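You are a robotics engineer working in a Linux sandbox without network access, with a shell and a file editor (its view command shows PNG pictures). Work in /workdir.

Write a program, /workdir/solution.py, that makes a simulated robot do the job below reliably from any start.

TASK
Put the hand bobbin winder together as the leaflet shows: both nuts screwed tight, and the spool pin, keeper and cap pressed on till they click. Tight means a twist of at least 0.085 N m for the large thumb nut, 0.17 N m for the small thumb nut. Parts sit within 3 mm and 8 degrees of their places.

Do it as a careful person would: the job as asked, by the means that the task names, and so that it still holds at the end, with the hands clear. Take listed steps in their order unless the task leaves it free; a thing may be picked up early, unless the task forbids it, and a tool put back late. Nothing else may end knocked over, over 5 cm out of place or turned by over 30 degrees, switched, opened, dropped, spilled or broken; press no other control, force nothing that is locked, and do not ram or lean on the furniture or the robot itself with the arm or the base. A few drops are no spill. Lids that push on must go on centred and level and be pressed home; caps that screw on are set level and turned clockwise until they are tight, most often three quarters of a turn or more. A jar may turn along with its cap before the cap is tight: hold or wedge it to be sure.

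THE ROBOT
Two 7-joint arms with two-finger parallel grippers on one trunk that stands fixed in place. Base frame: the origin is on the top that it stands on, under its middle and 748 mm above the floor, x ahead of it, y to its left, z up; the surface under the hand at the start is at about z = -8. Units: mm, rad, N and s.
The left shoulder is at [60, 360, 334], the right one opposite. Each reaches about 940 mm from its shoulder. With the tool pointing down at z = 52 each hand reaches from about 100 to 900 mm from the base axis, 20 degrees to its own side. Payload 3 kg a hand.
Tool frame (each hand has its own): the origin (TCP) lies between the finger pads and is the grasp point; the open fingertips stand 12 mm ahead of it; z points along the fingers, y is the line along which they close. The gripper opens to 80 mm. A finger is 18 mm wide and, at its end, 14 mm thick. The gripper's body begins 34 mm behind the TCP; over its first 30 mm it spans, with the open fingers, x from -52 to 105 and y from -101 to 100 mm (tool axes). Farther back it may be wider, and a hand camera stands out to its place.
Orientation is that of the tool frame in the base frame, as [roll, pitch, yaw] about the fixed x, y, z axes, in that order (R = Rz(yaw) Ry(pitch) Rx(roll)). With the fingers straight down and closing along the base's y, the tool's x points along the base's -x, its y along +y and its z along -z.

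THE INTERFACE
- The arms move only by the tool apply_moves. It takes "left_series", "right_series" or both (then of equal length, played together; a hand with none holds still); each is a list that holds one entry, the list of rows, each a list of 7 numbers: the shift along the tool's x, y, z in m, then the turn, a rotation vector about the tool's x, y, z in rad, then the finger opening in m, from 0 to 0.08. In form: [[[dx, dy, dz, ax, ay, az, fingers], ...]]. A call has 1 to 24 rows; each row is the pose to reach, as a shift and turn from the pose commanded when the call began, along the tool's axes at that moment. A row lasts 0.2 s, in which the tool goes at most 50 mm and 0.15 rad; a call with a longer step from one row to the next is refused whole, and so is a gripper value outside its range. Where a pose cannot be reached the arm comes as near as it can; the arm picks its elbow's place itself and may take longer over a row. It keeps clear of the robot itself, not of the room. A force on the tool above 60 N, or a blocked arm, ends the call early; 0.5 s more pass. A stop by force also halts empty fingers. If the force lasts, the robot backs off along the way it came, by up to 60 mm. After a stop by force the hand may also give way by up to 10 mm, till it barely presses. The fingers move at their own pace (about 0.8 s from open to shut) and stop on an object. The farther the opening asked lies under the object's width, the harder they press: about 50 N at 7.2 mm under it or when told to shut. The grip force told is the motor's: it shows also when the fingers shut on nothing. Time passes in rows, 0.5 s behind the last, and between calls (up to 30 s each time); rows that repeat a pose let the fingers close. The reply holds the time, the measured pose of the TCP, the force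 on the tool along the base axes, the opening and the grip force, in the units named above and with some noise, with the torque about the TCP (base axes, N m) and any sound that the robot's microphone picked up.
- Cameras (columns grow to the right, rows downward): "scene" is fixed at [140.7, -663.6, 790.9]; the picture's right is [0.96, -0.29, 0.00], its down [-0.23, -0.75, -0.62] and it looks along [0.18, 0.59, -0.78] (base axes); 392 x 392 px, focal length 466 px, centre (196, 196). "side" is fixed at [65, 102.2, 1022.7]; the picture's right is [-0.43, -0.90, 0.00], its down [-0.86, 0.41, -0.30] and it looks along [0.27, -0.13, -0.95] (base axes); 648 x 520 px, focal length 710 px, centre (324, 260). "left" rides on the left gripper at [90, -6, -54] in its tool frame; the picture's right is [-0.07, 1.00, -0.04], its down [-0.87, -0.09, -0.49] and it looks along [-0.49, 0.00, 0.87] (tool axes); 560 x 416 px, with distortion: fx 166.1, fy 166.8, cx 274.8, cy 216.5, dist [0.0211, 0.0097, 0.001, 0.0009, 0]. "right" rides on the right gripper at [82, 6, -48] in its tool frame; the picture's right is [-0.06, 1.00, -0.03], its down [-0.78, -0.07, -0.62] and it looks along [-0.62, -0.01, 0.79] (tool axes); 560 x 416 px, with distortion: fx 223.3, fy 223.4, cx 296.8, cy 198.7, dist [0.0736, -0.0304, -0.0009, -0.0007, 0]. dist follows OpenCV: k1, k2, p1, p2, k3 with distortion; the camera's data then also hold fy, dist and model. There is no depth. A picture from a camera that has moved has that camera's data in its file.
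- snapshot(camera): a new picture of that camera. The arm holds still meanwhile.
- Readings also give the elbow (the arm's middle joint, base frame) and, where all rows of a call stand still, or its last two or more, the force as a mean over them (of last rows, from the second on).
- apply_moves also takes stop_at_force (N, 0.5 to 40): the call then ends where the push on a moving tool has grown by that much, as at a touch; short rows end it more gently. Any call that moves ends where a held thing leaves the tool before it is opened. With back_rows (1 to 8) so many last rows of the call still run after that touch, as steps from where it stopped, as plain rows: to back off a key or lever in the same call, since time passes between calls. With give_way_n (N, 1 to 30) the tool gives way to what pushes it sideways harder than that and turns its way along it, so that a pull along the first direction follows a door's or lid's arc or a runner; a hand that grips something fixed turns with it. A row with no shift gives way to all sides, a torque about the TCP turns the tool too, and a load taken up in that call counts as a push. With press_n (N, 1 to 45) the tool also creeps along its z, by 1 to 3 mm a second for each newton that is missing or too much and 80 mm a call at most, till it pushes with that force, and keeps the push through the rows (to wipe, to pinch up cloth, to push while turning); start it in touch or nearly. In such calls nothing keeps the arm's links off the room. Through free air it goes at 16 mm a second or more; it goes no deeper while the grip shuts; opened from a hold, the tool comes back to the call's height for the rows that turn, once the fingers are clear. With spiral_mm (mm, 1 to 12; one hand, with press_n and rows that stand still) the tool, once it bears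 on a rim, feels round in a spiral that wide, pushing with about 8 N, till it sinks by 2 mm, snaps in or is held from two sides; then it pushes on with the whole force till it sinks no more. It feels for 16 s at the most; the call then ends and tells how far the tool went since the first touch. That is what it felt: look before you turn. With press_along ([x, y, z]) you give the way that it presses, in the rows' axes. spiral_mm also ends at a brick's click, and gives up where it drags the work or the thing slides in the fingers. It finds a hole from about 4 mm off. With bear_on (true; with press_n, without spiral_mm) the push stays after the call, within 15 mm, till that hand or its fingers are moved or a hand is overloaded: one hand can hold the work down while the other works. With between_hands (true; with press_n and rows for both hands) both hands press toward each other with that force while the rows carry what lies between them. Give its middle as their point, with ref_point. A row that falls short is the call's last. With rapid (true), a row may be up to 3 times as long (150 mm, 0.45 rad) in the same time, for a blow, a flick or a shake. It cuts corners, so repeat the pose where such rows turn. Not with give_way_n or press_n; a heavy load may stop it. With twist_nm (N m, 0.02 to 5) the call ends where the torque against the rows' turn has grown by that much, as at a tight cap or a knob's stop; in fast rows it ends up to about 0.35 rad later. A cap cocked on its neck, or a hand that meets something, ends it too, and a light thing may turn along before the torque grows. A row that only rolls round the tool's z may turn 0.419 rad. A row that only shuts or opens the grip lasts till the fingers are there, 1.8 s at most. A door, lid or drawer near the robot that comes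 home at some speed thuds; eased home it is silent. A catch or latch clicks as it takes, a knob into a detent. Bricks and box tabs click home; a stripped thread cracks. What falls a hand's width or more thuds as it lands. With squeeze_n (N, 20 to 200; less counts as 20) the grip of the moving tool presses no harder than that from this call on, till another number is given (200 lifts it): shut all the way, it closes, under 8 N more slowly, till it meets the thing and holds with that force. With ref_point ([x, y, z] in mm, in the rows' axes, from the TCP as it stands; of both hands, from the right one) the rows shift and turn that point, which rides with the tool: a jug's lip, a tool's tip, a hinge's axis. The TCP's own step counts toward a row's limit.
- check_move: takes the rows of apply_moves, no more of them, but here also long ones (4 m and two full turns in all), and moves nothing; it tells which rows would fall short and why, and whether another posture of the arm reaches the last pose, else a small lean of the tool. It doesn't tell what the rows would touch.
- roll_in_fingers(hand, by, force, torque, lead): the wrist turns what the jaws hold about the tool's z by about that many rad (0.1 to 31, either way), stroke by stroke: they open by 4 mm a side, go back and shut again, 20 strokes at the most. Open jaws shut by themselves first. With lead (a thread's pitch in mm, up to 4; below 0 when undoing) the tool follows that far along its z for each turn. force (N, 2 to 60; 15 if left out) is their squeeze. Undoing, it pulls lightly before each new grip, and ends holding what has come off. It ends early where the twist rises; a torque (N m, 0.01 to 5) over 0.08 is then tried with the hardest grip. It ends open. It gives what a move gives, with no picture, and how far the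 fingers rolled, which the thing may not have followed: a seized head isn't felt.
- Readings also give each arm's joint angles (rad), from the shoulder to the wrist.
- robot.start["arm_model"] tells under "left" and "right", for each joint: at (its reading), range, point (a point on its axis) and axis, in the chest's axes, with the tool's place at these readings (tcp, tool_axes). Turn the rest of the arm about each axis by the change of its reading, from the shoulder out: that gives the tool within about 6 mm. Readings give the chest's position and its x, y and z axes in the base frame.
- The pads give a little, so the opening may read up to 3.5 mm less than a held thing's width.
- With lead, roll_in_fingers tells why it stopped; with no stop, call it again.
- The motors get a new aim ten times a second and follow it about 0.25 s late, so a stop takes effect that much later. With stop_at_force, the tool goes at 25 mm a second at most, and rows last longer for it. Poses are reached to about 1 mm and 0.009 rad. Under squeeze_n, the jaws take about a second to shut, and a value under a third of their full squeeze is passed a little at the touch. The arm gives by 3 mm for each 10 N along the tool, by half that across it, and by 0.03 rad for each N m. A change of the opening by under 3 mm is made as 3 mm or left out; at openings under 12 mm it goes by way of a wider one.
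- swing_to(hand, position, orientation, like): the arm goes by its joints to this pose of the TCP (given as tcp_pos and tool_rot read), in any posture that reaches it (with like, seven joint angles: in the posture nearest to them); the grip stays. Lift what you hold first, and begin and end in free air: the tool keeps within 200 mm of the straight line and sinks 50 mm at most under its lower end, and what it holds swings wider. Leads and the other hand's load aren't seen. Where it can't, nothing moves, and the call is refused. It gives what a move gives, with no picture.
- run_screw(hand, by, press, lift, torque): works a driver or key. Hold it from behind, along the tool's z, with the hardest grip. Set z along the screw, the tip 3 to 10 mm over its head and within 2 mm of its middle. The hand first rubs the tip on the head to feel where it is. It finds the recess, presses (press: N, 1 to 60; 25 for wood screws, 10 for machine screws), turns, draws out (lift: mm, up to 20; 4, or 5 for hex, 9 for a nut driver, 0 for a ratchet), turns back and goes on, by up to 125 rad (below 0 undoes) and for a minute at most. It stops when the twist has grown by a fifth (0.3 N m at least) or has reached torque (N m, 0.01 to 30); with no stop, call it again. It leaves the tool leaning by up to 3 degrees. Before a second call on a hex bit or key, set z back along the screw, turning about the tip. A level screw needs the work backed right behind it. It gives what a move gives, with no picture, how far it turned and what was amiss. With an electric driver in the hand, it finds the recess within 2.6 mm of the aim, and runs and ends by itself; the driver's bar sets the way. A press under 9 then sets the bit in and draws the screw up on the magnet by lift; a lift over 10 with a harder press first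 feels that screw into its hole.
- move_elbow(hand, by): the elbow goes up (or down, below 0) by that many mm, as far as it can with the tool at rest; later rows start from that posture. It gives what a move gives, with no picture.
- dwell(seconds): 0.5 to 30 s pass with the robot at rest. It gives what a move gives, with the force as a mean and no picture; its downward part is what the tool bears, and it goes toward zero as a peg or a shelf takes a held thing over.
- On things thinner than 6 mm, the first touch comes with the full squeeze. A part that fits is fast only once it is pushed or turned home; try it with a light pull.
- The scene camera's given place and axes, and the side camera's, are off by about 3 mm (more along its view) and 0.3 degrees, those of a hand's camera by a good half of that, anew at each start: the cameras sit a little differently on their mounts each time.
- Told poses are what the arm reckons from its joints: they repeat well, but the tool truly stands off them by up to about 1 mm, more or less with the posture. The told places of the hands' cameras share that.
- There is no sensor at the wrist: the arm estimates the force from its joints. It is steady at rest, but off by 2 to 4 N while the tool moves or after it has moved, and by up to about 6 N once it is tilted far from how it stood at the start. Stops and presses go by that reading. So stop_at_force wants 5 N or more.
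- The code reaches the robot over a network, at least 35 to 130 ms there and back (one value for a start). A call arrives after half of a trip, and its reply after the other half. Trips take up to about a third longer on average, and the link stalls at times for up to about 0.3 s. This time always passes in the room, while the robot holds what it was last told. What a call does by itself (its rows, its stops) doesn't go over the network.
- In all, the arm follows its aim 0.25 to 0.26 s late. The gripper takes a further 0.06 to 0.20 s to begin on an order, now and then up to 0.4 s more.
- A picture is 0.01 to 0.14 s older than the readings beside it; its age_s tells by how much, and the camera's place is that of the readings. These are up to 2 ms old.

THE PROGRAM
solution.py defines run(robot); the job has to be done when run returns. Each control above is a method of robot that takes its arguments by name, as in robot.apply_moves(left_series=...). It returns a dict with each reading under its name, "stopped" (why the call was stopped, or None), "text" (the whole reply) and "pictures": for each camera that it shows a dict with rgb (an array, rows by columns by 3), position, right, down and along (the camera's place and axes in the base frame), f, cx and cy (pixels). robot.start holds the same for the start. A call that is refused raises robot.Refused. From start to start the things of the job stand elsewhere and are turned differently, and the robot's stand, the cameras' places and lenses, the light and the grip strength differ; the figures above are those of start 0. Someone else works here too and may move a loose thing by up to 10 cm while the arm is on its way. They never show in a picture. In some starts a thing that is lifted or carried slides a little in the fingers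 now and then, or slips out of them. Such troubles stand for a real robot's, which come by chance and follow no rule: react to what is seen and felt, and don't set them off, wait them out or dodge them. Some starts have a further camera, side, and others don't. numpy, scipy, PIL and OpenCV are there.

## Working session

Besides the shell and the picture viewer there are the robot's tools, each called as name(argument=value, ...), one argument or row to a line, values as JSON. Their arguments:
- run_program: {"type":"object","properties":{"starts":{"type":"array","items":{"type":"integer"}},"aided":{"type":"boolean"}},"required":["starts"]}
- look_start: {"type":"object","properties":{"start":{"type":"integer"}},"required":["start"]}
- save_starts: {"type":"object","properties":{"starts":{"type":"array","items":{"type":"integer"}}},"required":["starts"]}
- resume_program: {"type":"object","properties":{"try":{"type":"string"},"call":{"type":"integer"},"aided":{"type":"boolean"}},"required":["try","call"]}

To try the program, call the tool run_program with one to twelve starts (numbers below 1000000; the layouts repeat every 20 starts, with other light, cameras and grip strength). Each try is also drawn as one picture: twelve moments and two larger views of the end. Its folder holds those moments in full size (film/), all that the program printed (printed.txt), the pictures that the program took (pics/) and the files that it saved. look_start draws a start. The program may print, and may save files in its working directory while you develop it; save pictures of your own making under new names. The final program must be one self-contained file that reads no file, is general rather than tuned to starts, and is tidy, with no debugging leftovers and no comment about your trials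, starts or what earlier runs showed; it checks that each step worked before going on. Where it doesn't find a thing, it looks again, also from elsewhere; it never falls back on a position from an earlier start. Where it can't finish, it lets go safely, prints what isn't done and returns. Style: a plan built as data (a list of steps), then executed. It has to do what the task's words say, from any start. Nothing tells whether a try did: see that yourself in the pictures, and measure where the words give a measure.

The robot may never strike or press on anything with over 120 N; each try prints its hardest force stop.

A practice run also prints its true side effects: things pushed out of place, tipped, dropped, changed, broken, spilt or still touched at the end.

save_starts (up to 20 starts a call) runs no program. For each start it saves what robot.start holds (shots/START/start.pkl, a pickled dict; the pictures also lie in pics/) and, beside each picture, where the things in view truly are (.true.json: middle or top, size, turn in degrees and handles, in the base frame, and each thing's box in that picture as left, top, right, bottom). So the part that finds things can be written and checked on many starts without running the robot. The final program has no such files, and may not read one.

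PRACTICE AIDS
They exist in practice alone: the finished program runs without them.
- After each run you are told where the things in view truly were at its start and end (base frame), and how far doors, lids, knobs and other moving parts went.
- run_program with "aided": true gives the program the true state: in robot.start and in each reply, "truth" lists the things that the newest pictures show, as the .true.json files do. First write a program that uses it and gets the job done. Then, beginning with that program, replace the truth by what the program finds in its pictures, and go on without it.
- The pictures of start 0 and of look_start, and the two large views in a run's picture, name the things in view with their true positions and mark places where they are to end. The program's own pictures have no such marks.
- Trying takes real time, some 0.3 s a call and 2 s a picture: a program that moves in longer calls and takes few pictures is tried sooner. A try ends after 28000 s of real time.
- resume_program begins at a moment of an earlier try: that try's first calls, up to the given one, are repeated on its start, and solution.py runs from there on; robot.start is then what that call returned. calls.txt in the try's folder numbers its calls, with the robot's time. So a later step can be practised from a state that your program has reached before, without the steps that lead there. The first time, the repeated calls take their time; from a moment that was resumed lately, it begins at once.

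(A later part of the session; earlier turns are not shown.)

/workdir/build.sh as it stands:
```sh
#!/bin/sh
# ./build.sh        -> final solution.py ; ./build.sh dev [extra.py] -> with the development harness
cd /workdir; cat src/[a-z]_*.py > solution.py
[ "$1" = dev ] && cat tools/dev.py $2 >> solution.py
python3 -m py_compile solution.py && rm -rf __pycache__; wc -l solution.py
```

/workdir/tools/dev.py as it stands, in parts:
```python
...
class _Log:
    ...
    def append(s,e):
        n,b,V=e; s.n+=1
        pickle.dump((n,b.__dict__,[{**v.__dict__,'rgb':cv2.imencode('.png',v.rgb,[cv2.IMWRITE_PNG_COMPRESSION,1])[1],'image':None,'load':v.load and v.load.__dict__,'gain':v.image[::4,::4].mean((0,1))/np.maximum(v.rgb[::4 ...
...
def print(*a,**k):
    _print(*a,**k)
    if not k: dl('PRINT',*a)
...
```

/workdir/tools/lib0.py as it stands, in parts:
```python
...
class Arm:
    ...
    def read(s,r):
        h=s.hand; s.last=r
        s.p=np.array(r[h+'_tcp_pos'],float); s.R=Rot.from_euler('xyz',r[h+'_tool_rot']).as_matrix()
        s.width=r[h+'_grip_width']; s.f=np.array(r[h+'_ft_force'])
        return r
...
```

run_program(
  starts=[235,255,275,223,228,232,236,238],
)

```text
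start 235: the program ran to its end; ended at 1531 s after 754 calls; force stops 0; side effects: none; picture: runs/057_start235/film.png
truly, at the start (base frame, mm): crank wheel middle [392.0, -269.0, 19.0], turned -161.0 degrees; drive spindle middle [445.0, -103.0, 32.0], turned 2.0 degrees; long-arm bobbin middle [249.0, -319.0, 6.0], turned -135.0 degrees; tension disc middle [349.0, 196.0, 15.0], turned -105.0 degrees; tension disc middle [355.0, 262.0, 15.0], turned 94.0 degrees; tension spring middle [297.0, -388.0, 9.0], turned 91.0 degrees; large spool middle [458.0, 26.0, 30.0], turned 22.0 degrees; large thumb nut middle [236.0, -387.0, 8.0], turned -128.0 degrees; bobbin keeper middle [343.0, 308.0, 8.0], turned -173.0 degrees; small thumb nut middle [526.0, 177.0, -1.0], turned 175.0 degrees; spool pin middle [425.0, 241.0, 13.0], turned 34.0 degrees; spool cap middle [427.0, -409.0, 9.0], turned -16.0 degrees; bobbin winder leaflet middle [599.0, -73.0, 125.0], turned -95.0 degrees; project board middle [326.0, -47.0, 6.0], turned -95.0 degrees; winder base middle [293.0, -44.0, 38.0], turned -95.0 degrees
truly, at the end (base frame, mm): crank wheel middle [290.0, -89.0, 52.0], turned -175.0 degrees; drive spindle middle [269.0, -28.0, 53.0], turned 84.0 degrees; long-arm bobbin middle [268.0, -28.0, 69.0], turned -76.0 degrees; tension disc middle [266.0, 36.0, 41.0], turned -99.0 degrees; tension disc middle [267.0, 37.0, 37.0], turned 159.0 degrees; tension spring middle [266.0, 36.0, 51.0], turned 83.0 degrees; large spool middle [330.0, 36.0, 73.0], turned -24.0 degrees; large thumb nut middle [290.0, -89.0, 70.0], turned -110.0 degrees; bobbin keeper middle [269.0, -28.0, 82.0], turned -171.0 degrees; small thumb nut middle [266.0,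 36.0, 65.0], turned 153.0 degrees; spool pin middle [330.0, 36.0, 69.0], turned 125.0 degrees; spool cap middle [331.0, 36.0, 110.0], turned 46.0 degrees
small thumb nut: it stood too cramped and has been slid out first
The winder is put together.
confirmed 12 real 2151 cpu 83 mem 259

start 255: the program ran to its end; ended at 1401 s after 723 calls; force stops 0; side effects: none; picture: runs/057_start255/film.png
truly, at the start (base frame, mm): crank wheel middle [392.0, -269.0, 19.0], turned -161.0 degrees; drive spindle middle [445.0, -103.0, 32.0], turned 2.0 degrees; long-arm bobbin middle [249.0, -319.0, 6.0], turned -135.0 degrees; tension disc middle [349.0, 196.0, 15.0], turned -105.0 degrees; tension disc middle [355.0, 262.0, 15.0], turned 94.0 degrees; tension spring middle [297.0, -388.0, 9.0], turned 91.0 degrees; large spool middle [458.0, 26.0, 30.0], turned 22.0 degrees; large thumb nut middle [236.0, -387.0, 8.0], turned -128.0 degrees; bobbin keeper middle [343.0, 308.0, 8.0], turned -173.0 degrees; small thumb nut middle [526.0, 177.0, -1.0], turned 175.0 degrees; spool pin middle [425.0, 241.0, 13.0], turned 34.0 degrees; spool cap middle [427.0, -409.0, 9.0], turned -16.0 degrees; bobbin winder leaflet middle [599.0, -73.0, 125.0], turned -95.0 degrees; project board middle [326.0, -47.0, 6.0], turned -95.0 degrees; winder base middle [293.0, -44.0, 38.0], turned -95.0 degrees
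truly, at the end (base frame, mm): crank wheel middle [292.0, -90.0, 52.0], turned -127.0 degrees; drive spindle middle [270.0, -29.0, 53.0], turned 84.0 degrees; long-arm bobbin middle [270.0, -30.0, 69.0], turned -76.0 degrees; tension disc middle [267.0, 35.0, 37.0], turned -64.0 degrees; tension disc middle [267.0, 36.0, 41.0], turned 159.0 degrees; tension spring middle [268.0, 35.0, 51.0], turned 83.0 degrees; large spool middle [332.0, 34.0, 73.0], turned -35.0 degrees; large thumb nut middle [292.0, -90.0, 70.0], turned -110.0 degrees; bobbin keeper middle [270.0, -29.0, 82.0], turned -172.0 degrees; small thumb nut middle [268.0, 35.0, 65.0], turned 90.0 degrees; spool pin middle [332.0, 34.0, 69.0], turned 115.0 degrees; spool cap middle [332.0, 34.0, 110.0], turned 47.0 degrees
The winder is put together.
confirmed 12 real 1823 cpu 67 mem 257

start 275: the program ran to its end; ended at 1460 s after 746 calls; force stops 0; side effects: none; picture: runs/057_start275/film.png
truly, at the start (base frame, mm): crank wheel middle [392.0, -269.0, 19.0], turned -161.0 degrees; drive spindle middle [445.0, -103.0, 32.0], turned 2.0 degrees; long-arm bobbin middle [249.0, -319.0, 6.0], turned -135.0 degrees; tension disc middle [349.0, 196.0, 15.0], turned -105.0 degrees; tension disc middle [355.0, 262.0, 15.0], turned 94.0 degrees; tension spring middle [297.0, -388.0, 9.0], turned 91.0 degrees; large spool middle [458.0, 26.0, 30.0], turned 22.0 degrees; large thumb nut middle [236.0, -387.0, 8.0], turned -128.0 degrees; bobbin keeper middle [343.0, 308.0, 8.0], turned -173.0 degrees; small thumb nut middle [526.0, 177.0, -1.0], turned 175.0 degrees; spool pin middle [426.0, 241.0, 13.0], turned 34.0 degrees; spool cap middle [427.0, -409.0, 9.0], turned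 -16.0 degrees; bobbin winder leaflet middle [599.0, -73.0, 125.0], turned -95.0 degrees; project board middle [326.0, -47.0, 6.0], turned -95.0 degrees; winder base middle [293.0, -44.0, 38.0], turned -95.0 degrees
truly, at the end (base frame, mm): crank wheel middle [292.0, -90.0, 52.0], turned -125.0 degrees; drive spindle middle [270.0, -29.0, 53.0], turned 83.0 degrees; long-arm bobbin middle [270.0, -28.0, 69.0], turned -76.0 degrees; tension disc middle [268.0, 35.0, 37.0], turned -64.0 degrees; tension disc middle [268.0, 35.0, 41.0], turned 158.0 degrees; tension spring middle [268.0, 36.0, 51.0], turned 83.0 degrees; large spool middle [332.0, 33.0, 73.0], turned -50.0 degrees; large thumb nut middle [291.0, -90.0, 70.0], turned -111.0 degrees; bobbin keeper middle [270.0, -29.0, 82.0], turned -172.0 degrees; small thumb nut middle [268.0, 36.0, 65.0], turned 90.0 degrees; spool pin middle [332.0, 34.0, 69.0], turned 115.0 degrees; spool cap middle [332.0, 34.0, 110.0], turned 47.0 degrees
The winder is put together.
confirmed 12 real 2016 cpu 73 mem 257

start 223: the program ran to its end; ended at 1378 s after 703 calls; force stops 0; side effects: none; picture: runs/057_start223/film.png
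truly, at the start (base frame, mm): crank wheel middle [396.0, -235.0, 28.0], turned -110.0 degrees; drive spindle middle [400.0, 64.0, 42.0], turned -28.0 degrees; long-arm bobbin middle [293.0, 361.0, 15.0], turned 29.0 degrees; tension disc middle [333.0, 253.0, 24.0], turned -84.0 degrees; tension disc middle [333.0, 321.0, 24.0], turned -83.0 degrees; tension spring middle [278.0, 192.0, 17.0], turned 71.0 degrees; large spool middle [470.0, 1.0, 40.0], turned -23.0 degrees; large thumb nut middle [502.0, -258.0, 7.0], turned 18.0 degrees; bobbin keeper middle [497.0, -304.0, 7.0], turned 105.0 degrees; small thumb nut middle [286.0, -172.0, 16.0], turned 51.0 degrees; spool pin middle [473.0, 371.0, 16.0], turned -174.0 degrees; spool cap middle [342.0, -365.0, 18.0], turned -14.0 degrees; bobbin winder leaflet middle [605.0, -1.0, 133.0], turned -91.0 degrees; project board middle [330.0, 2.0, 14.0], turned -91.0 degrees; winder base middle [296.0, 3.0, 47.0], turned -91.0 degrees
truly, at the end (base frame, mm): crank wheel middle [299.0, -45.0, 61.0], turned 47.0 degrees; drive spindle middle [271.0, 14.0, 63.0], turned -7.0 degrees; long-arm bobbin middle [271.0, 14.0, 80.0], turned 30.0 degrees; tension disc middle [263.0, 80.0, 51.0], turned -50.0 degrees; tension disc middle [264.0, 80.0, 46.0], turned 75.0 degrees; tension spring middle [264.0, 80.0, 61.0], turned 20.0 degrees; large spool middle [329.0, 85.0, 83.0], turned 64.0 degrees; large thumb nut middle [299.0, -46.0, 80.0], turned -135.0 degrees; bobbin keeper middle [271.0, 14.0, 93.0], turned -155.0 degrees; small thumb nut middle [263.0, 80.0, 75.0], turned 1.0 degrees; spool pin middle [329.0, 85.0, 79.0], turned 149.0 degrees; spool cap middle [328.0, 85.0, 122.0], turned 9.0 degrees; laundry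 tub middle [520.0, -905.0, 38.0], turned -87.0 degrees
The winder is put together.
confirmed 12 real 1979 cpu 66 mem 257

start 228: the program ran to its end; ended at 1380 s after 690 calls; force stops 0; side effects: none; picture: runs/057_start228/film.png
truly, at the start (base frame, mm): crank wheel middle [446.0, -227.0, 20.0], turned 21.0 degrees; drive spindle middle [413.0, -36.0, 34.0], turned -62.0 degrees; long-arm bobbin middle [421.0, -364.0, 7.0], turned 26.0 degrees; tension disc middle [321.0, 256.0, 16.0], turned -95.0 degrees; tension disc middle [314.0, 324.0, 16.0], turned -98.0 degrees; tension spring middle [261.0, 361.0, 10.0], turned -101.0 degrees; large spool middle [444.0, 201.0, 32.0], turned 71.0 degrees; large thumb nut middle [322.0, -376.0, 9.0], turned -20.0 degrees; bobbin keeper middle [362.0, -346.0, 9.0], turned 38.0 degrees; small thumb nut middle [268.0, 263.0, 9.0], turned -140.0 degrees; spool pin middle [461.0, 366.0, 9.0], turned 139.0 degrees; spool cap middle [309.0, -157.0, 10.0], turned -57.0 degrees; bobbin winder leaflet middle [620.0, 30.0, 125.0], turned -84.0 degrees; project board middle [347.0, 2.0, 6.0], turned -84.0 degrees; winder base middle [313.0, -2.0, 40.0], turned -84.0 degrees
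truly, at the end (base frame, mm): crank wheel middle [321.0, -50.0, 54.0], turned 146.0 degrees; drive spindle middle [287.0, 8.0, 56.0], turned 9.0 degrees; long-arm bobbin middle [287.0, 8.0, 73.0], turned 96.0 degrees; tension disc middle [272.0, 73.0, 39.0], turned -110.0 degrees; tension disc middle [272.0, 74.0, 44.0], turned -92.0 degrees; tension spring middle [272.0, 74.0, 54.0], turned -43.0 degrees; large spool middle [338.0, 85.0, 77.0], turned 27.0 degrees; large thumb nut middle [321.0, -50.0, 73.0], turned 93.0 degrees; bobbin keeper middle [287.0, 8.0, 86.0], turned 81.0 degrees; small thumb nut middle [271.0, 73.0, 69.0], turned -122.0 degrees; spool pin middle [338.0, 85.0, 72.0], turned 101.0 degrees; spool cap middle [338.0, 85.0, 116.0], turned -39.0 degrees; door lever middle [673.0, 921.0, 273.0], turned to -0.0 degrees (shut 0.0, open 40.0)
truly, parts that move: door lever turns from 0 (shut) to 40 (open) degrees: -0 at the start, -0 to -0 on the way, -0 at the end
The winder is put together.
confirmed 12 real 1813 cpu 63 mem 257

start 232: the program ran to its end; ended at 1325 s after 663 calls; force stops 0; side effects: none; picture: runs/057_start232/film.png
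truly, at the start (base frame, mm): crank wheel middle [421.0, -139.0, 25.0], turned 30.0 degrees; drive spindle middle [425.0, 4.0, 39.0], turned -76.0 degrees; long-arm bobbin middle [314.0, 409.0, 13.0], turned -33.0 degrees; tension disc middle [304.0, 300.0, 21.0], turned 108.0 degrees; tension disc middle [299.0, 366.0, 21.0], turned 79.0 degrees; tension spring middle [238.0, 203.0, 15.0], turned -115.0 degrees; large spool middle [447.0, 96.0, 37.0], turned 58.0 degrees; large thumb nut middle [344.0, -294.0, 14.0], turned -42.0 degrees; bobbin keeper middle [477.0, -242.0, 14.0], turned 54.0 degrees; small thumb nut middle [409.0, -249.0, 14.0], turned 120.0 degrees; spool pin middle [445.0, 314.0, 14.0], turned -60.0 degrees; spool cap middle [318.0, -153.0, 15.0], turned 54.0 degrees; bobbin winder leaflet middle [598.0, 74.0, 130.0], turned -85.0 degrees; project board middle [324.0, 51.0, 12.0], turned -85.0 degrees; winder base middle [291.0, 49.0, 44.0], turned -85.0 degrees
truly, at the end (base frame, mm): crank wheel middle [300.0, 1.0, 59.0], turned 65.0 degrees; drive spindle middle [269.0, 60.0, 60.0], turned -103.0 degrees; long-arm bobbin middle [270.0, 60.0, 77.0], turned -144.0 degrees; tension disc middle [258.0, 124.0, 43.0], turned -83.0 degrees; tension disc middle [258.0, 124.0, 48.0], turned -114.0 degrees; tension spring middle [258.0, 125.0, 58.0], turned -165.0 degrees; large spool middle [324.0, 132.0, 80.0], turned -6.0 degrees; large thumb nut middle [300.0, 1.0, 77.0], turned 37.0 degrees; bobbin keeper middle [269.0, 60.0, 90.0], turned 101.0 degrees; small thumb nut middle [258.0, 124.0, 72.0], turned 5.0 degrees; spool pin middle [323.0, 132.0, 76.0], turned 62.0 degrees; spool cap middle [323.0, 132.0, 119.0], turned 99.0 degrees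; laundry tub middle [597.0, -834.0, 34.0], turned -81.0 degrees
The winder is put together.
confirmed 12 real 1733 cpu 70 mem 257

start 236: the program ran to its end; ended at 1408 s after 705 calls; force stops 0; side effects: none; picture: runs/057_start236/film.png
truly, at the start (base frame, mm): crank wheel middle [452.0, -194.0, 19.0], turned -46.0 degrees; drive spindle middle [485.0, -44.0, 33.0], turned 142.0 degrees; long-arm bobbin middle [287.0, 272.0, 6.0], turned 84.0 degrees; tension disc middle [343.0, 274.0, 15.0], turned 100.0 degrees; tension disc middle [337.0, 342.0, 15.0], turned 85.0 degrees; tension spring middle [453.0, -348.0, 9.0], turned 101.0 degrees; large spool middle [456.0, 126.0, 31.0], turned -160.0 degrees; large thumb nut middle [309.0, -210.0, 8.0], turned -58.0 degrees; bobbin keeper middle [403.0, 426.0, 8.0], turned -62.0 degrees; small thumb nut middle [312.0, -336.0, 8.0], turned 79.0 degrees; spool pin middle [487.0, 359.0, 9.0], turned 42.0 degrees; spool cap middle [513.0, -312.0, 9.0], turned 129.0 degrees; bobbin winder leaflet middle [638.0, 45.0, 124.0], turned -85.0 degrees; project board middle [364.0, 22.0, 5.0], turned -85.0 degrees; winder base middle [330.0, 19.0, 39.0], turned -85.0 degrees
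truly, at the end (base frame, mm): crank wheel middle [338.0, -29.0, 53.0], turned -30.0 degrees; drive spindle middle [305.0, 30.0, 54.0], turned -151.0 degrees; long-arm bobbin middle [305.0, 30.0, 71.0], turned 58.0 degrees; tension disc middle [291.0, 95.0, 37.0], turned -177.0 degrees; tension disc middle [291.0, 95.0, 42.0], turned 165.0 degrees; tension spring middle [291.0, 94.0, 52.0], turned 162.0 degrees; large spool middle [356.0, 104.0, 75.0], turned -136.0 degrees; large thumb nut middle [338.0, -28.0, 71.0], turned -60.0 degrees; bobbin keeper middle [305.0, 30.0, 84.0], turned -104.0 degrees; small thumb nut middle [291.0, 95.0, 67.0], turned -60.0 degrees; spool pin middle [356.0, 105.0, 70.0], turned 88.0 degrees; spool cap middle [356.0, 105.0, 114.0], turned -180.0 degrees
The winder is put together.
confirmed 12 real 1869 cpu 77 mem 257

start 238: the program ran to its end; ended at 1458 s after 730 calls; force stops 1, the hardest at 60 N; side effects: none; picture: runs/057_start238/film.png
truly, at the start (base frame, mm): crank wheel middle [437.0, -196.0, 24.0], turned -84.0 degrees; drive spindle middle [498.0, -18.0, 38.0], turned -97.0 degrees; long-arm bobbin middle [440.0, 280.0, 11.0], turned -16.0 degrees; tension disc middle [394.0, 280.0, 20.0], turned 105.0 degrees; tension disc middle [397.0, 350.0, 20.0], turned 97.0 degrees; tension spring middle [418.0, 382.0, 14.0], turned -127.0 degrees; large spool middle [505.0, 153.0, 36.0], turned 69.0 degrees; large thumb nut middle [340.0, -367.0, 13.0], turned 92.0 degrees; bobbin keeper middle [542.0, -259.0, 3.0], turned 53.0 degrees; small thumb nut middle [457.0, -316.0, 13.0], turned -90.0 degrees; spool pin middle [480.0, 426.0, 12.0], turned -76.0 degrees; spool cap middle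 [311.0, -291.0, 14.0], turned 134.0 degrees; bobbin winder leaflet middle [657.0, 10.0, 128.0], turned -93.0 degrees; project board middle [382.0, 22.0, 10.0], turned -93.0 degrees; winder base middle [347.0, 24.0, 44.0], turned -93.0 degrees
truly, at the end (base frame, mm): crank wheel middle [348.0, -26.0, 59.0], turned 169.0 degrees; drive spindle middle [323.0, 37.0, 60.0], turned -129.0 degrees; long-arm bobbin middle [323.0, 37.0, 78.0], turned -55.0 degrees; tension disc middle [318.0, 105.0, 48.0], turned 82.0 degrees; tension disc middle [318.0, 105.0, 43.0], turned 101.0 degrees; tension spring middle [317.0, 105.0, 58.0], turned -119.0 degrees; large spool middle [385.0, 107.0, 81.0], turned 33.0 degrees; large thumb nut middle [349.0, -26.0, 78.0], turned -145.0 degrees; bobbin keeper middle [323.0, 37.0, 92.0], turned -28.0 degrees; small thumb nut middle [317.0, 105.0, 73.0], turned -19.0 degrees; spool pin middle [385.0, 107.0, 77.0], turned 85.0 degrees; spool cap middle [385.0, 107.0, 121.0], turned 165.0 degrees; laundry tub middle [540.0, -891.0, 32.0], turned -89.0 degrees
The winder is put together.
confirmed 12 real 1930 cpu 66 mem 257
```

```bash
cd /workdir; grep -B14 -A8 "limit" runs/057_start238/dev.txt | sed 's/  */ /g' | cut -c1-200; for s in 255 275 235; do echo == $s; ./dv 057_start$s "STEP small thumb" | grep -v swing_to | head -7; done
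```

```text
1238 #596 apply_moves right {'squeeze_n': 200.0} [401.4, 217.5, 201.7] F [-1.4, 1.6, 0.3] M -0.22 w 5.9 
1238 #596 held [ 0.29 0. 87.35] tilt 0.006
1248 #600 swing_to left [360.0, 620.3, 290.0] F [1.1, -0.6, -1.1] M 0.05 w 24.4 
1252 #602 swing_to left [359.9, 620.0, 289.8] F [-1.5, 0.8, 0.3] M -0.14 w 24.4 
1253 #603 swing_to right [401.5, 217.9, 201.9] F [-2.2, 2.6, 0.3] M -0.48 w 5.5 
1257 #605 swing_to right [374.9, 165.8, 153.3] F [-0.5, -0.7, 1.2] M -0.02 w 5.5 
1258 #608 fit 85 locate_base base d [ 0.42 -0.3 0.11] w [0. 0. 0.14] q 0.92 s 0.9939
1258 #608 sight_load 86 [0. 0. 0.]
1264 #610 apply_moves right [385.5, 107.1, 122.3] F [0.4, 1.0, 2.8] M -0.02 w 5.5 stopped by force
1264 #610 lowered [-85.22 33.85 29.69] rest 27.5 [1.74 0. 0. ]
1266 #611 apply_moves right {'press_n': 10} [385.5, 106.7, 120.1] F [-0.1, 0.3, 10.0] M 0.1 w 5.5 
1267 #612 apply_moves right {'press_n': 14} [385.4, 106.6, 119.4] F [-0.2, 0.0, 13.6] M 0.08 w 5.5 
1269 #613 apply_moves right {'press_n': 18} [385.7, 106.8, 118.9] F [-0.5, -0.4, 17.6] M 0.07 w 5.5 
1271 #614 apply_moves right {'press_n': 22} [385.6, 107.2, 118.0] F [-0.7, -0.8, 22.6] M 0.07 w 5.5 
1273 #615 apply_moves right {'press_n': 26} [385.1, 106.8, 114.0] F [-0.6, 0.8, 3.6] M 0.0 w 5.5 heard: snap | stopped in row 6 (right hand): the force on the tool passed its limit at 60 N (the readin
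1274 #616 pressed [-85.75 34.02 21.34] seat 22.2
1281 #623 fit 87 locate_base base d [-0.25 0.15 -0.32] w [ 0. 0. -0.28] q 0.97 s 0.9951
1281 #623 fit 88 <genexpr> spool pin d [-0.32 0.01 0.67] w [0. 0. 0.] q 0.77 
1281 #623 STEP large spool
1288 #625 swing_to right [360.2, -620.2, 290.0] F [-0.6, 0.1, 1.1] M 0.15 w 79.9 
1292 #627 swing_to right [360.3, -620.4, 289.9] F [-0.5, 0.0, 1.7] M 0.1 w 79.9 
1295 #628 swing_to left [360.1, 620.2, 289.6] F [-0.4, -0.9, 0.6] M -0.05 w 24.4 
1300 #630 swing_to left [504.1, 152.7, 140.2] F [1.2, -0.4, 1.3] M -0.11 w 79.9 
== 255
 862 #453 STEP small thumb nut
 871 #462 follow 64 small thumb nut [526.44 176.9 -1.24] [-0.14 0.42 -0.06] ax [0. 0. 1.] q 0.84 
 871 #462 stance left [525.98 177.62 9.09] [-0.76 0.15 0. ] cost 4.6
 883 #467 left {'squeeze_n': 200.0} [525.8,178.0,9.0] F [2.7,-1.8,-0.8] M 0.02 w 22.5 
 883 #467 held [1.78 -0. 16.8 ] tilt 0.155
 892 #475 fit 65 locate_base base d [-0.44 0.35 0.6 ] w [0. 0. -0.1] q 0.84 s 0.9372
 892 #475 sight_load 66 [0. 0. 0.]
== 275
 844 #433 STEP small thumb nut
 854 #442 follow 62 small thumb nut [526.36 178.16 -1.98] [0.06 -0.69 -0.11] ax [0. 0. 1.] q 0.72 
 854 #442 stance left [526.1 177.78 8.3 ] [-0.76 0.15 0. ] cost 4.6
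 869 #449 left {'squeeze_n': 200.0} [526.3,177.7,7.8] F [0.7,0.7,-1.0] M 0.18 w 22.5 
 869 #449 held [2.25 -0. 16.32] tilt 0.152
 879 #457 fit 63 locate_base base d [0.12 -0.26 -0.05] w [0. 0. -0.1] q 0.75 s 0.9424
 879 #457 sight_load 64 [0. 0. 0.]
== 235
 844 #450 STEP small thumb nut
 857 #457 follow 62 small thumb nut [526.91 177.08 -2.03] [-0.25 0.18 -0.02] ax [0. 0. 1.] q 0.72 
 857 #457 stance left [528.3 173.51 18.36] [-1.16 0.3 0. ] cost 5.4
 872 #460 left [528.7,173.8,19.5] F [0.9,-0.5,1.4] M 0.14 w 0.0 stopped by force
 885 #464 PRINT small thumb nut: it stood too cramped and has been slid out first
 908 #477 follow 63 small thumb nut [540.05 209.6 -2.06] [-0.37 -0.03 -0.14] ax [0. 0. 1.] q 0.78 
 908 #477 stance left [539.83 209.99 8.19] [-1.89 0.15 0. ] cost 3.1
```

```bash
cd /workdir && python3 - <<'E'
import glob,re,collections
D=collections.defaultdict(list)
for f in sorted(glob.glob('runs/*/dev.txt')):
    if int(f[5:8])<22: continue
    st=None
    for l in open(f):
        m=re.search('STEP (.*)',l)
        if m: st=m.group(1)
        if 'heard: snap' in l or 'heard: click' in l:
            p=re.search(r"press_n': (\d+)",l); lim=re.search(r'limit at (\d+)',l)
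            D[st].append((int(p.group(1)) if p else 0, (f[5:17]+':'+lim.group(1)) if lim else ''))
        elif 'limit at' in l and int(f[5:8]) not in (51,52,56): print(f[5:17],st,re.sub(' +',' ',l)[:60],re.search(r'limit at (\d+)',l).group(1))
for k,v in D.items(): print(k,' '.join('%d%s'%(a,'('+b+')' if b else '') for a,b in sorted(v)))
E
```

```text
024_start57/ small thumb nut  939 #433 roll_in_fingers left [285.4, 147.7, 66.3] F [0.1,  90
034_start137 small thumb nut  919 #443 apply_moves left {'squeeze_n': 200} [300.7, 128.7, 83
034_start137 small thumb nut  921 #444 apply_moves left {'twist_nm': 0.401} [300.4, 128.8 88
034_start137 small thumb nut  922 #445 apply_moves left [300.6, 128.8, 71.5] F [0.9, -1.9 87
034_start137 small thumb nut  925 #447 apply_moves left {'squeeze_n': 200} [301.6, 128.3, 90
034_start137 small thumb nut  926 #448 apply_moves left {'twist_nm': 0.401} [301.1, 128.4 87
034_start137 small thumb nut  930 #449 apply_moves left [301.3, 128.7, 71.7] F [0.8, -1.3 83
034_start137 small thumb nut  948 #453 apply_moves left {'squeeze_n': 200} [301.2, 128.2, 92
034_start137 small thumb nut  949 #454 apply_moves left {'twist_nm': 0.401} [301.3, 128.4 83
034_start137 small thumb nut  950 #455 apply_moves left [301.9, 128.6, 71.5] F [1.9, -0.7 93
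034_start137 small thumb nut  953 #457 apply_moves left {'squeeze_n': 200} [300.9, 128.4, 84
034_start137 small thumb nut  954 #458 apply_moves left {'twist_nm': 0.401} [300.6, 128.5 78
bobbin keeper 0 0 0 0 0 0 0 0 0 0 8 8 8 8 10 10 14 14 14 14 14 14 14 14 14 18 18 18 18 18 18 18 22 22 22 22 22 22 22 22 22 22 22 26 26 26 26 26 26 26 26 26 30 30 30 30 30 30 30 30 30 34 34 34 34 34 34 34 34 34 34 38 38 38 38 38 42 42 45
spool pin 0 10 14 14 14 14 14 14 14 18 18 18 18 18 18 18 18 18 18 18 22 22 22 22 22 22 22 22 22 26 26 26 26 26 26 26 26 26 26 26(057_start238:60) 30 30 30 30 30 30 30 30 30 34 34 34 34 34 34 38 38 38 38 38 38 38 38
spool cap 0 0 0 0 0 0 0 0 0 8 8 10 10 10 10 14 14 14 14 18 18 18 18 18 18 22 22 22 22 26 26 26 26 26 26 30 30 30 34 34 34 34 34 38 38 38 38 38 38 42
```

```bash
cd /workdir && cat src/b_vision.py src/c_search.py; ./build.sh; awk 'length>120{print FILENAME": "FNR": "length}' src/*.py; python3 -m pyflakes solution.py 2>&1 | head; python3 - <<'E'
import re,ast,collections
s=open('/workdir/solution.py').read(); t=ast.parse(s)
names=set()
for n in ast.walk(t):
    if isinstance(n,(ast.FunctionDef,ast.ClassDef)): names.add(n.name)
    if isinstance(n,ast.Name) and isinstance(n.ctx,ast.Store): names.add(n.id)
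    if isinstance(n,ast.Attribute) and isinstance(n.ctx,ast.Store): names.add(n.attr)
    if isinstance(n,ast.arg): names.add(n.arg)
c=collections.Counter(re.findall(r'\w+',s)); print('used once:',[n for n in names if c[n]<2])
for f in ast.walk(t):
    if isinstance(f,ast.FunctionDef):
        loads={n.id for n in ast.walk(f) if isinstance(n,ast.Name) and isinstance(n.ctx,ast.Load)}
        st={n.id for n in ast.walk(f) if isinstance(n,ast.Name) and isinstance(n.ctx,ast.Store)}|{a.arg for a in f.args.args}
        u=st-loads-{'_','self'}
        if u: print(f.name,u)
E
```

```text
# --------------------------------------------------------------------------- pictures

def hand_boxes(opening):
    """Boxes (low corner, high corner) round the palm and the fingers, in the tool frame."""
    boxes = [([-33, -102, -110], [33, 102, -34])]
    for half, inner, outer, back, front in ((9, 0, 15, -6, 12), (10.5, 3, 22, -20, -6), (11.5, 8, 29, -34, -20)):
        for side in (1, -1):
            low, high = sorted((side * (opening / 2 + inner), side * (opening / 2 + outer)))
            boxes.append(([-half, low, back], [half, high, front]))
    return np.array(boxes, float)


class View:
    """A hand camera's picture, with the camera's and the hand's pose."""

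    def __init__(self, picture, tcp, tool, opening, mount_error, gain=1.0, load=None):
        self.rgb = picture["rgb"]
        self.image = (self.rgb * gain).astype(np.float32)
        self.focal = np.array([picture["f"], picture.get("fy", picture["f"])])
        self.centre = np.array([picture["cx"], picture["cy"]])
        self.dist = np.array(picture.get("dist", np.zeros(5)), float)
        self.tcp, self.tool, self.opening, self.load = tcp, tool, opening, load
        u, _, vt = np.linalg.svd(np.array([picture[k] for k in ("right", "down", "along")]).T)
        self.told = np.array(picture["position"], float), u @ vt
        self.correct(mount_error)

    def correct(self, mount_error):
        """The error is a shift in the tool frame and a turn in hundredths of a radian."""
        self.pos = self.told[0] + self.tool @ mount_error[:3]
        self.axes = self.told[1] @ turn(mount_error[3:] / 100)

    def project(self, points):
        d = (points - self.pos) @ self.axes
        depth = np.maximum(d[..., 2], 1e-3)
        x, y = d[..., 0] / depth, d[..., 1] / depth
        k1, k2, p1, p2, k3 = self.dist
        r2 = np.minimum(x * x + y * y, 3.5)
        k = 1 + r2 * (k1 + r2 * (k2 + r2 * k3))
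        bent = [x * k + 2 * p1 * x * y + p2 * (r2 + 2 * x * x),
                y * k + 2 * p2 * x * y + p1 * (r2 + 2 * y * y)]
        return np.clip(np.stack(bent, -1) * self.focal + self.centre, -1e4, 1e4)

    def sample(self, pixels, image=None, how=cv2.INTER_LINEAR):
        pixels = pixels.astype(np.float32)
        return cv2.remap(self.image if image is None else image, pixels[..., 0], pixels[..., 1],
                         how, borderMode=cv2.BORDER_REPLICATE)

    def sees(self, points):
        """Which points lie in the picture and are not hidden by the hand."""
        pixels = self.project(points)
        size = np.array(self.rgb.shape[1::-1])
        seen = ((pixels > 3) & (pixels < size - 4)).all(-1)
        seen &= unit(points - self.pos) @ self.axes[:, 2] > 0.48
        eye = (self.pos - self.tcp) @ self.tool
        rays = (points - self.pos) @ self.tool + 1e-9
        for low, high in hand_boxes(self.opening):
            a, b = (low - 1.3 - eye) / rays, (high + 1.3 - eye) / rays
            enter, leave = np.minimum(a, b).max(-1), np.maximum(a, b).min(-1)
            seen &= ~((enter < leave) & (enter < 1) & (leave > 0))
        return seen


def hidden(eye, points, rows):
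    """Which points the cylinders hide from the eye; all in the cylinders' frame."""
    ray = eye - points + 1e-9
    covered = np.zeros(len(points), bool)
    a = (ray[:, :2] ** 2).sum(1)
    for x, y, r, low, high in rows[rows[:, 4] > rows[:, 3]]:
        off = points[:, :2] - (x, y)
        b = (off * ray[:, :2]).sum(1)
        root = np.sqrt(np.maximum(b * b - a * ((off ** 2).sum(1) - (r - 0.15) ** 2), 0))
        u, w = (low + 0.05 - points[:, 2]) / ray[:, 2], (high - 0.05 - points[:, 2]) / ray[:, 2]
        enter = np.maximum((-b - root) / a, np.minimum(u, w))
        leave = np.minimum((-b + root) / a, np.maximum(u, w))
        covered |= (enter < leave) & (leave > 0) & (enter < 1)
    return covered


def plate_rim(step=4.0):
    """Points and tangents round the top of the base plate."""
    half = np.array(PLATE_HALF)
    points, tangents = [], []
    for quarter in range(4):
        out = np.round([np.cos(quarter * np.pi / 2), np.sin(quarter * np.pi / 2)])
        along = np.array([-out[1], out[0]])
        reach = abs(along @ half) - PLATE_CORNER
        for t in np.arange(-reach, reach, step):
            points.append([*(out * half + t * along), PLATE_TOP])
            tangents.append([*along, 0])
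        for angle in (quarter + np.linspace(0.1, 0.9, 5)) * np.pi / 2:
            out = np.array([np.cos(angle), np.sin(angle)])
            points.append([*(np.sign(out) * (half - PLATE_CORNER) + PLATE_CORNER * out), PLATE_TOP])
            tangents.append([-out[1], out[0], 0])
    return np.array(points), np.array(tangents)


PLATE_RIM = plate_rim()


def outline(body, view, others=()):
    """Points and tangents, in the body's frame, of those of its edges that the view shows."""
    eye = body.local(view.pos)
    points, tangents = ([PLATE_RIM[0]], [PLATE_RIM[1]]) if body.name == "base" else ([], [])
    for x, y, r, low, high in body.rows:
        distance = np.linalg.norm(eye - (x, y, high))
        step = 2.5 * distance / view.focal[0]
        angle = np.linspace(0, 2 * np.pi, int(np.clip(2 * np.pi * r / step, 8, 90)), endpoint=False)
        for z in {low, high}:
            points.append(np.c_[x + r * np.cos(angle), y + r * np.sin(angle), np.full_like(angle, z)])
            tangents.append(np.c_[-np.sin(angle), np.cos(angle), np.zeros_like(angle)])
        aside = np.hypot(eye[0] - x, eye[1] - y)
        count = int((high - low) / step * aside / distance)
        if aside > r and count:
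            z = low + (np.arange(count) + 0.5) / count * (high - low)
            for side in (1, -1):
                a = np.arctan2(eye[1] - y, eye[0] - x) + side * np.arccos(r / aside)
                points.append(np.c_[np.tile([x + r * np.cos(a), y + r * np.sin(a)], (count, 1)), z])
                tangents.append(np.tile(UP, (count, 1)))
    points, tangents = np.vstack(points), np.vstack(tangents)
    placed = body.world(points)
    seen = view.sees(placed) & ~hidden(eye, points, body.rows)
    for other in [*others, view.load] if view.load and view.load.name != body.name else others:
        seen &= ~hidden(other.local(view.pos), other.local(placed), other.rows)
    return points[seen], tangents[seen]


def edge_normals(body, view, points, tangents):
    pixels = view.project(body.world(points))
    along = unit(view.project(body.world(points + 0.2 * tangents)) - pixels)
    return pixels, np.c_[-along[:, 1], along[:, 0]]


def find_edges(view, pixels, normals, reach):
    """For each pixel, how far along its normal the picture has an edge, and how clear it is."""
    steps = np.arange(-reach - 1.5, reach + 1.51, 0.5)
    line = pixels[:, None] + steps[None, :, None] * normals[:, None]
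    along = (normals[:, ::-1] * (1, -1))[:, None]
    colour = sum(view.sample(line + k * along, how=cv2.INTER_CUBIC) for k in (-1, 0, 1)) / 3
    slope = np.linalg.norm(colour[:, 2:] - colour[:, :-2], axis=-1)
    slope /= colour.mean((1, 2))[:, None] + 40
    before, here, after, steps = slope[:, :-2], slope[:, 1:-1], slope[:, 2:], steps[2:-2]
    merit = ((here >= before) & (here > after)) * np.sqrt(here) * np.exp(-0.72 * (steps / reach) ** 2)
    best = np.arange(len(pixels)), merit.argmax(1)
    bend = np.minimum(before[best] - 2 * here[best] + after[best], -1e-9)
    offset = steps[best[1]] + np.clip(0.25 * (before[best] - after[best]) / bend, -0.25, 0.25)
    return offset, np.clip((here[best] - 0.025) / 0.09, 0, 1) * (merit[best] > 0)


def shifted(body, change):
    """The body after a shift, a turn about its middle (rad / 100) and a growth (percent)."""
    middle = np.array([0, 0, (body.rows[:, 3].min() + body.rows[:, 4].max()) / 2])
    rot = turn(change[3:6] / 100) @ body.rot
    pos = body.world(middle) + change[:3] - body.scale * rot @ middle
    return replace(body, pos=pos, rot=rot, scale=body.scale * (1 + change[6] / 100))


def fit(body, views, shift, lean=(0, 0, 0), growth=0, reaches=(4, 2.5, 1.5), others=(), mount=None):
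    """Moves the body till its outline lies on the pictures' edges.

    shift (mm), lean (rad) and growth (percent) tell how far it may be off. A camera's mount
    error, if given, is refined in place. Returns the body and the share of its outline found.
    """
    spread = np.r_[shift, 100 * np.array(lean), growth, [3, 3, 3, 0.4, 0.4, 0.4]]
    spread[7:] *= mount is not None
    free = spread > 0
    change = np.r_[np.zeros(7), np.zeros(6) if mount is None else mount]

    def adopt(values):
        change[free] = values
        if mount is not None:
            mount[:] = change[7:]
            for view in views:
                view.correct(mount)
        return shifted(body, change)

    def misfit(values):
        moved = adopt(values)
        gaps = np.concatenate([((view.project(moved.world(points)) - found) * normals).sum(1) * clear
                               for view, points, found, normals, clear in matches])
        softened = np.sign(gaps) * softness * np.sqrt(np.log1p((gaps / softness) ** 2))
        return np.r_[softened, 0.7 * values / spread[free]]

    moved = adopt(change[free])
    for reach in reaches:
        matches, softness = [], reach / 4
        for view in views:
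            points, tangents = outline(moved, view, others)
            if len(points):
                pixels, normals = edge_normals(moved, view, points, tangents)
                offset, clear = find_edges(view, pixels, normals, reach)
                matches.append((view, points, pixels + offset[:, None] * normals, normals, clear))
        if not matches:
            return moved, 0.0
        moved = adopt(least_squares(misfit, change[free], method="lm", diff_step=None,
                                    max_nfev=6 * (free.sum() + 1)).x)
    found = [clear * (abs(((view.project(moved.world(points)) - found) * normals).sum(1)) < 0.8)
             for view, points, found, normals, clear in matches]
    return moved, float(np.concatenate(found).mean())


def best_of(fits):
    return max(fits, key=lambda result: result[1])


# --------------------------------------------------------------------------- searching

def likeness(tints, mean, spread):
    """From 0 to 1. It counts little if a strong colour comes out stronger still."""
    off = (tints - mean) / spread
    off = np.where((np.abs(mean) > (0.4, 0.4, np.inf)) & (off * mean > 0), off / 4, off)
    return np.exp(-0.5 * (off ** 2).sum(-1)).astype(np.float32)


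def tint(rgb):
    red, green, blue = np.moveaxis(np.log(rgb + 8), -1, 0)
    return np.stack([red - green, blue - green, (red + green + blue) / 3], -1)


class Chart:
    """Several views merged into a map of the work top, as seen from straight above."""
    PITCH = 2.0

    def __init__(self, views, low=(130, -620), high=(700, 620)):
        self.views = views
        self.grid = np.stack(np.meshgrid(*map(np.arange, low, high, [self.PITCH] * 2), indexing="ij"), -1)
        coarse = np.pad(self.grid[2::4, 2::4], ((0, 0), (0, 0), (0, 1)), constant_values=15)
        seen = sum(view.sees(coarse) for view in views).astype(np.uint8)
        seen = cv2.erode(cv2.dilate(seen, None, iterations=2), None, iterations=4)
        self.covered = cv2.resize(seen, self.grid.shape[1::-1]) >= 2

    def tints(self, height):
        """The map on which things at that height are sharp. Steep views count the most."""
        points = np.dstack([self.grid, np.broadcast_to(height, self.grid.shape[:2])])
        coarse = points[2::4, 2::4]
        total, weights = 0.0, 1e-9
        for view in self.views:
            weight = cv2.erode(view.sees(coarse) * unit(view.pos - coarse)[..., 2] ** 8, None)
            weight = cv2.resize(weight, points.shape[1::-1])[..., None]
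            total, weights = total + weight * tint(view.sample(view.project(points))), weights + weight
        return total / weights

    def matches(self, values, shape, headings=(0.0,), count=1, allowed=True):
        """Where a flat shape stands out best on a map: a list of (contrast, place, heading).

        shape(u, v) tells which points lie inside, with u along its heading.
        """
        x, y = np.mgrid[-120:121, -120:121] * self.PITCH
        contrasts = []
        for heading in headings:
            cos, sin = np.cos(heading), np.sin(heading)
            inside = shape(x * cos + y * sin, y * cos - x * sin).astype(np.float32)
            around = cv2.dilate(inside, cv2.getStructuringElement(cv2.MORPH_ELLIPSE, (9, 9))) - inside
            cut = np.argwhere(around + around[::-1, ::-1]).min()
            kernel = (inside / inside.sum() - around / around.sum())[cut:-cut, cut:-cut]
            contrasts.append(cv2.filter2D(values.astype(np.float32), -1, kernel))
        best, which = np.max(contrasts, 0), np.argmax(contrasts, 0)
        peaks = np.argwhere((best >= cv2.dilate(best, np.ones((13, 13)))) & allowed)
        peaks = peaks[np.argsort(-best[tuple(peaks.T)])[:count]]
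        return [(best[i, j], self.grid[i, j], headings[which[i, j]]) for i, j in peaks]


def find_base(views):
    """The base, as the bright plate whose rim and posts fit best; None if it isn't in view."""
    chart = Chart(views, (130, -400), (620, 400))
    brightness = chart.tints(PLATE_TOP)[..., 2]
    brightness[brightness < 1] = np.median(brightness[brightness >= 1])
    rows = np.vstack([stack(profile, *place) for place, profile in POSTS.values()])
    spots = chart.matches(brightness, lambda u, v: (abs(u) < PLATE_HALF[0]) & (abs(v) < PLATE_HALF[1]),
                          np.arange(0, np.pi, 0.07), count=2)
    fits = [fit(Body("base", [*place, 0], turn([0, 0, heading + flip]), 0.97, rows), views,
                (8, 8, 12), (0, 0, 0.1), 4, (10, 6, 4, 2.5, 1.5))
            for _, place, heading in spots for flip in (0, np.pi)]
    base, share = best_of(fits)
    return base if share > 0.5 else None


1774 solution.py
src/e_hand.py: 210: 121
src/g_job.py: 54: 123
python3.13: No module named pyflakes
used once: ['run', '__post_init__']
```

```bash
cd /workdir && for d in runs/0*; do [ -f $d/dev.txt ] || continue; n=$(grep -c "STEP" $d/dev.txt); [ $n -ge 9 ] && echo "$d $(grep -o 'confirmed [0-9]*' $d/dev.txt | cut -c11-) $(grep 'PRINT' $d/dev.txt | grep -v 'winder is put\|confirmed' | sed 's/.*PRINT //' | cut -c1-34 | uniq | head -4| tr '\n' ';')"; done | sed 's/runs.//; s/_start/ /' | awk '{n++} NF>3{print} END{print n}'; cat tools/x_drop.py
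```

```text
015 44 8 Stopped: it did not get tight. Not;
015 49 9 spool pin: the right arm fell shor;Stopped: it could not be brought t;
024 52  long-arm bobbin: the fingers did n;
024 53 11 large thumb nut: the hand met some;spool cap: it was not found;Stopped: the spool cap could not b;
024 54  large thumb nut: the hand met some;
024 55 12 spool pin: the left arm fell short;
024 56  tension disc: the left arm fell sh;
024 57 12 small thumb nut: it did not get ti;
024 58 12 large thumb nut: the hand met some;spool pin: it slipped out of the f;
024 69  spool pin: there is no room to loo;
029 74 12 tension spring: it is not seen at ;large spool: it slipped out of the;
029 75 12 large thumb nut: the hand strayed ;
029 76 12 tension disc: it does not go down ;tension disc: it slipped out of th;
030 102 9 crank wheel: dropped on purpose;large thumb nut: dropped on purpos;drive spindle: dropped on purpose;long-arm bobbin: dropped on purpos;
030 103 9 large thumb nut: dropped on purpos;drive spindle: dropped on purpose;long-arm bobbin: dropped on purpos;tension disc: the left arm fell sh;
030 106 9 crank wheel: dropped on purpose;bobbin keeper: dropped on purpose;bobbin keeper: it is not seen at i;tension disc: dropped on purpose;
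030 110 10 large thumb nut: dropped on purpos;large thumb nut: it is not seen at;long-arm bobbin: the right arm fel;small thumb nut: dropped on purpos;
046 150 9 tension spring: it slipped out of ;
046 153 9 tension spring: it lay on its side;tension spring: it does not go dow;
046 155 9 large thumb nut: it did not get ti;
047 160 9 tension disc: it slipped out of th;spool pin: it was not found;Stopped: the spool pin could not b;
047 164 12 spool cap: it slipped out of the f;
049 167 12 small thumb nut: it did not get ti;
049 168 12 spool pin: it slipped out of the f;
050 173 12 large spool: it slipped out of the;
050 175 8 small thumb nut: the fingers did n;small thumb nut: no hand can get a;Stopped: the small thumb nut could;
057 235 12 small thumb nut: it stood too cram;
87

# stress test: lets parts fall on the way
import random
_lower=Job.lower; _dropped=set()
def lower(job,hand,step):
    k=PLAN.index(step)
    if k in _S['which'] and k not in _dropped:
        _dropped.add(k); R=_S['rng']
        st=seat_stance(job.scene,hand,step,upright_tilt(hand.held)); t=R.random()**2*0.8
        p=hand.aim+t*(st.pos-hand.aim); p[2]=job.scene.level+(HOVER+20 if t>0.15 else R.uniform(70,135))+(step.grip if step.part in LONG else 0)*0.6
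        a=hand.attitude+t*(st.attitude-hand.attitude)
        if _S['tip']: a[1]=-1.0; a[0]=hand.arm.easy_yaw(p); p[2]=max(p[2],job.scene.level+130)
        job.travel(hand,p,a); hand.held=None; hand.grip(hand.width+PLAY+10); job.hands[0].robot.dwell(seconds=2)
        r=hand.robot.snapshot(camera=hand.side)
        dl('DROP',step.part,p,[(np.array(t['centre']).round(),t['tilt']) for t in r['truth'] if t['name']==step.part])
        raise Trouble('dropped on purpose')
    return _lower(job,hand,step)
Job.lower=lower
_run0=_run
def _run(robot):
    R=_S['rng']=random.Random(int(robot.start['pictures']['scene']['rgb'].sum())); _S['tip']=R.random()<TIP
    _S['which']=R.sample(range(int(_S['tip']),12),5 if _S['tip'] else 7); dl('PLANNED',_S['tip'],sorted(_S['which']))
    _run0(robot)
TIP=0.4
```

```bash
cd /workdir && grep -h "DROP" runs/*/dev.txt | grep -v "pin\|large spool\|wheel\|spindle\|disc" | sed 's/.*DROP //; s/array//; s/  */ /g; s/\[ /[/g' | sort | cut -c1-100; for r in 024_start58 029_start74 029_start76 046_start150 047_start160 047_start164 049_start168 050_start173; do grep -B3 "slipped out" runs/$r/dev.txt | grep -m1 "left the tool" | sed 's/  */ /g' | cut -c1-120; done
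```

```text
bobbin keeper [306.86 65.03 160.59] [(([306., 65., 33.]), 0)]
large thumb nut [313.39 -249.93 156.03] [(([306., -266., 8.]), 0)]
large thumb nut [375.04 -263.43 160.21] [(([327., -252., 12.]), 180)]
large thumb nut [398.53 -149.36 164.45] [(([400., -147., 16.]), 0)]
large thumb nut [415.45 -146.87 154.73] [(([391., -246., 7.]), 180)]
long-arm bobbin [286.8 262.44 164.45] [(([287., 262., 15.]), 0)]
long-arm bobbin [483.72 380.02 101.84] [(([484., 380., 11.]), 0)]
small thumb nut [286.58 -171.1 140.92] [(([294., -167., 16.]), 0)]
small thumb nut [435.73 -267.24 154.73] [(([423., -293., 7.]), 0)]
tension spring [292.13 177.17 159.4 ] [(([312., 207., 12.]), 90)]
tension spring [464.85 -296.89 121.61] [(([464., -296., 14.]), 0)]
tension spring [521.24 -329.42 136.88] [(([521., -329., 13.]), 0)]
1337 #578 apply_moves right [388.3, 192.0, 178.9] F [0.1, 2.1, 0.3] M 0.05 w 0.0 heard: thud | stopped in row 4 (right h
1319 #612 apply_moves left [486.7, 34.7, 160.2] F [0.7, 0.6, 1.1] M 0.09 w 0.0 stopped in row 3 (left hand): the held th
 929 #459 apply_moves left [290.9, 93.9, 92.3] F [-0.4, 0.3, 1.2] M -0.13 w 0.0 stopped in row 3 (left hand): the held t
 852 #448 apply_moves left [445.8, 118.3, 135.0] F [0.9, 2.3, -3.6] M 0.09 w 0.0 heard: thud | stopped in row 4 (left ha
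 738 #365 apply_moves left [307.4, 43.5, 54.3] F [-0.9, -0.4, 1.2] M 0.07 w 5.0 stopped in row 21 (left hand): the held 
1241 #635 apply_moves right [466.0, -38.6, 174.4] F [-1.0, -1.4, 0.0] M -0.11 w 0.0 heard: thud | stopped in row 5 (righ
1192 #576 apply_moves left [472.7, 325.8, 142.6] F [-1.2, 1.0, -0.3] M 0.0 w 1.7 heard: thud | stopped in row 5 (left ha
1345 #674 apply_moves left [420.9, 113.4, 185.4] F [0.8, 0.7, 0.7] M -0.14 w 0.0 heard: thud | stopped in row 5 (left ha
```

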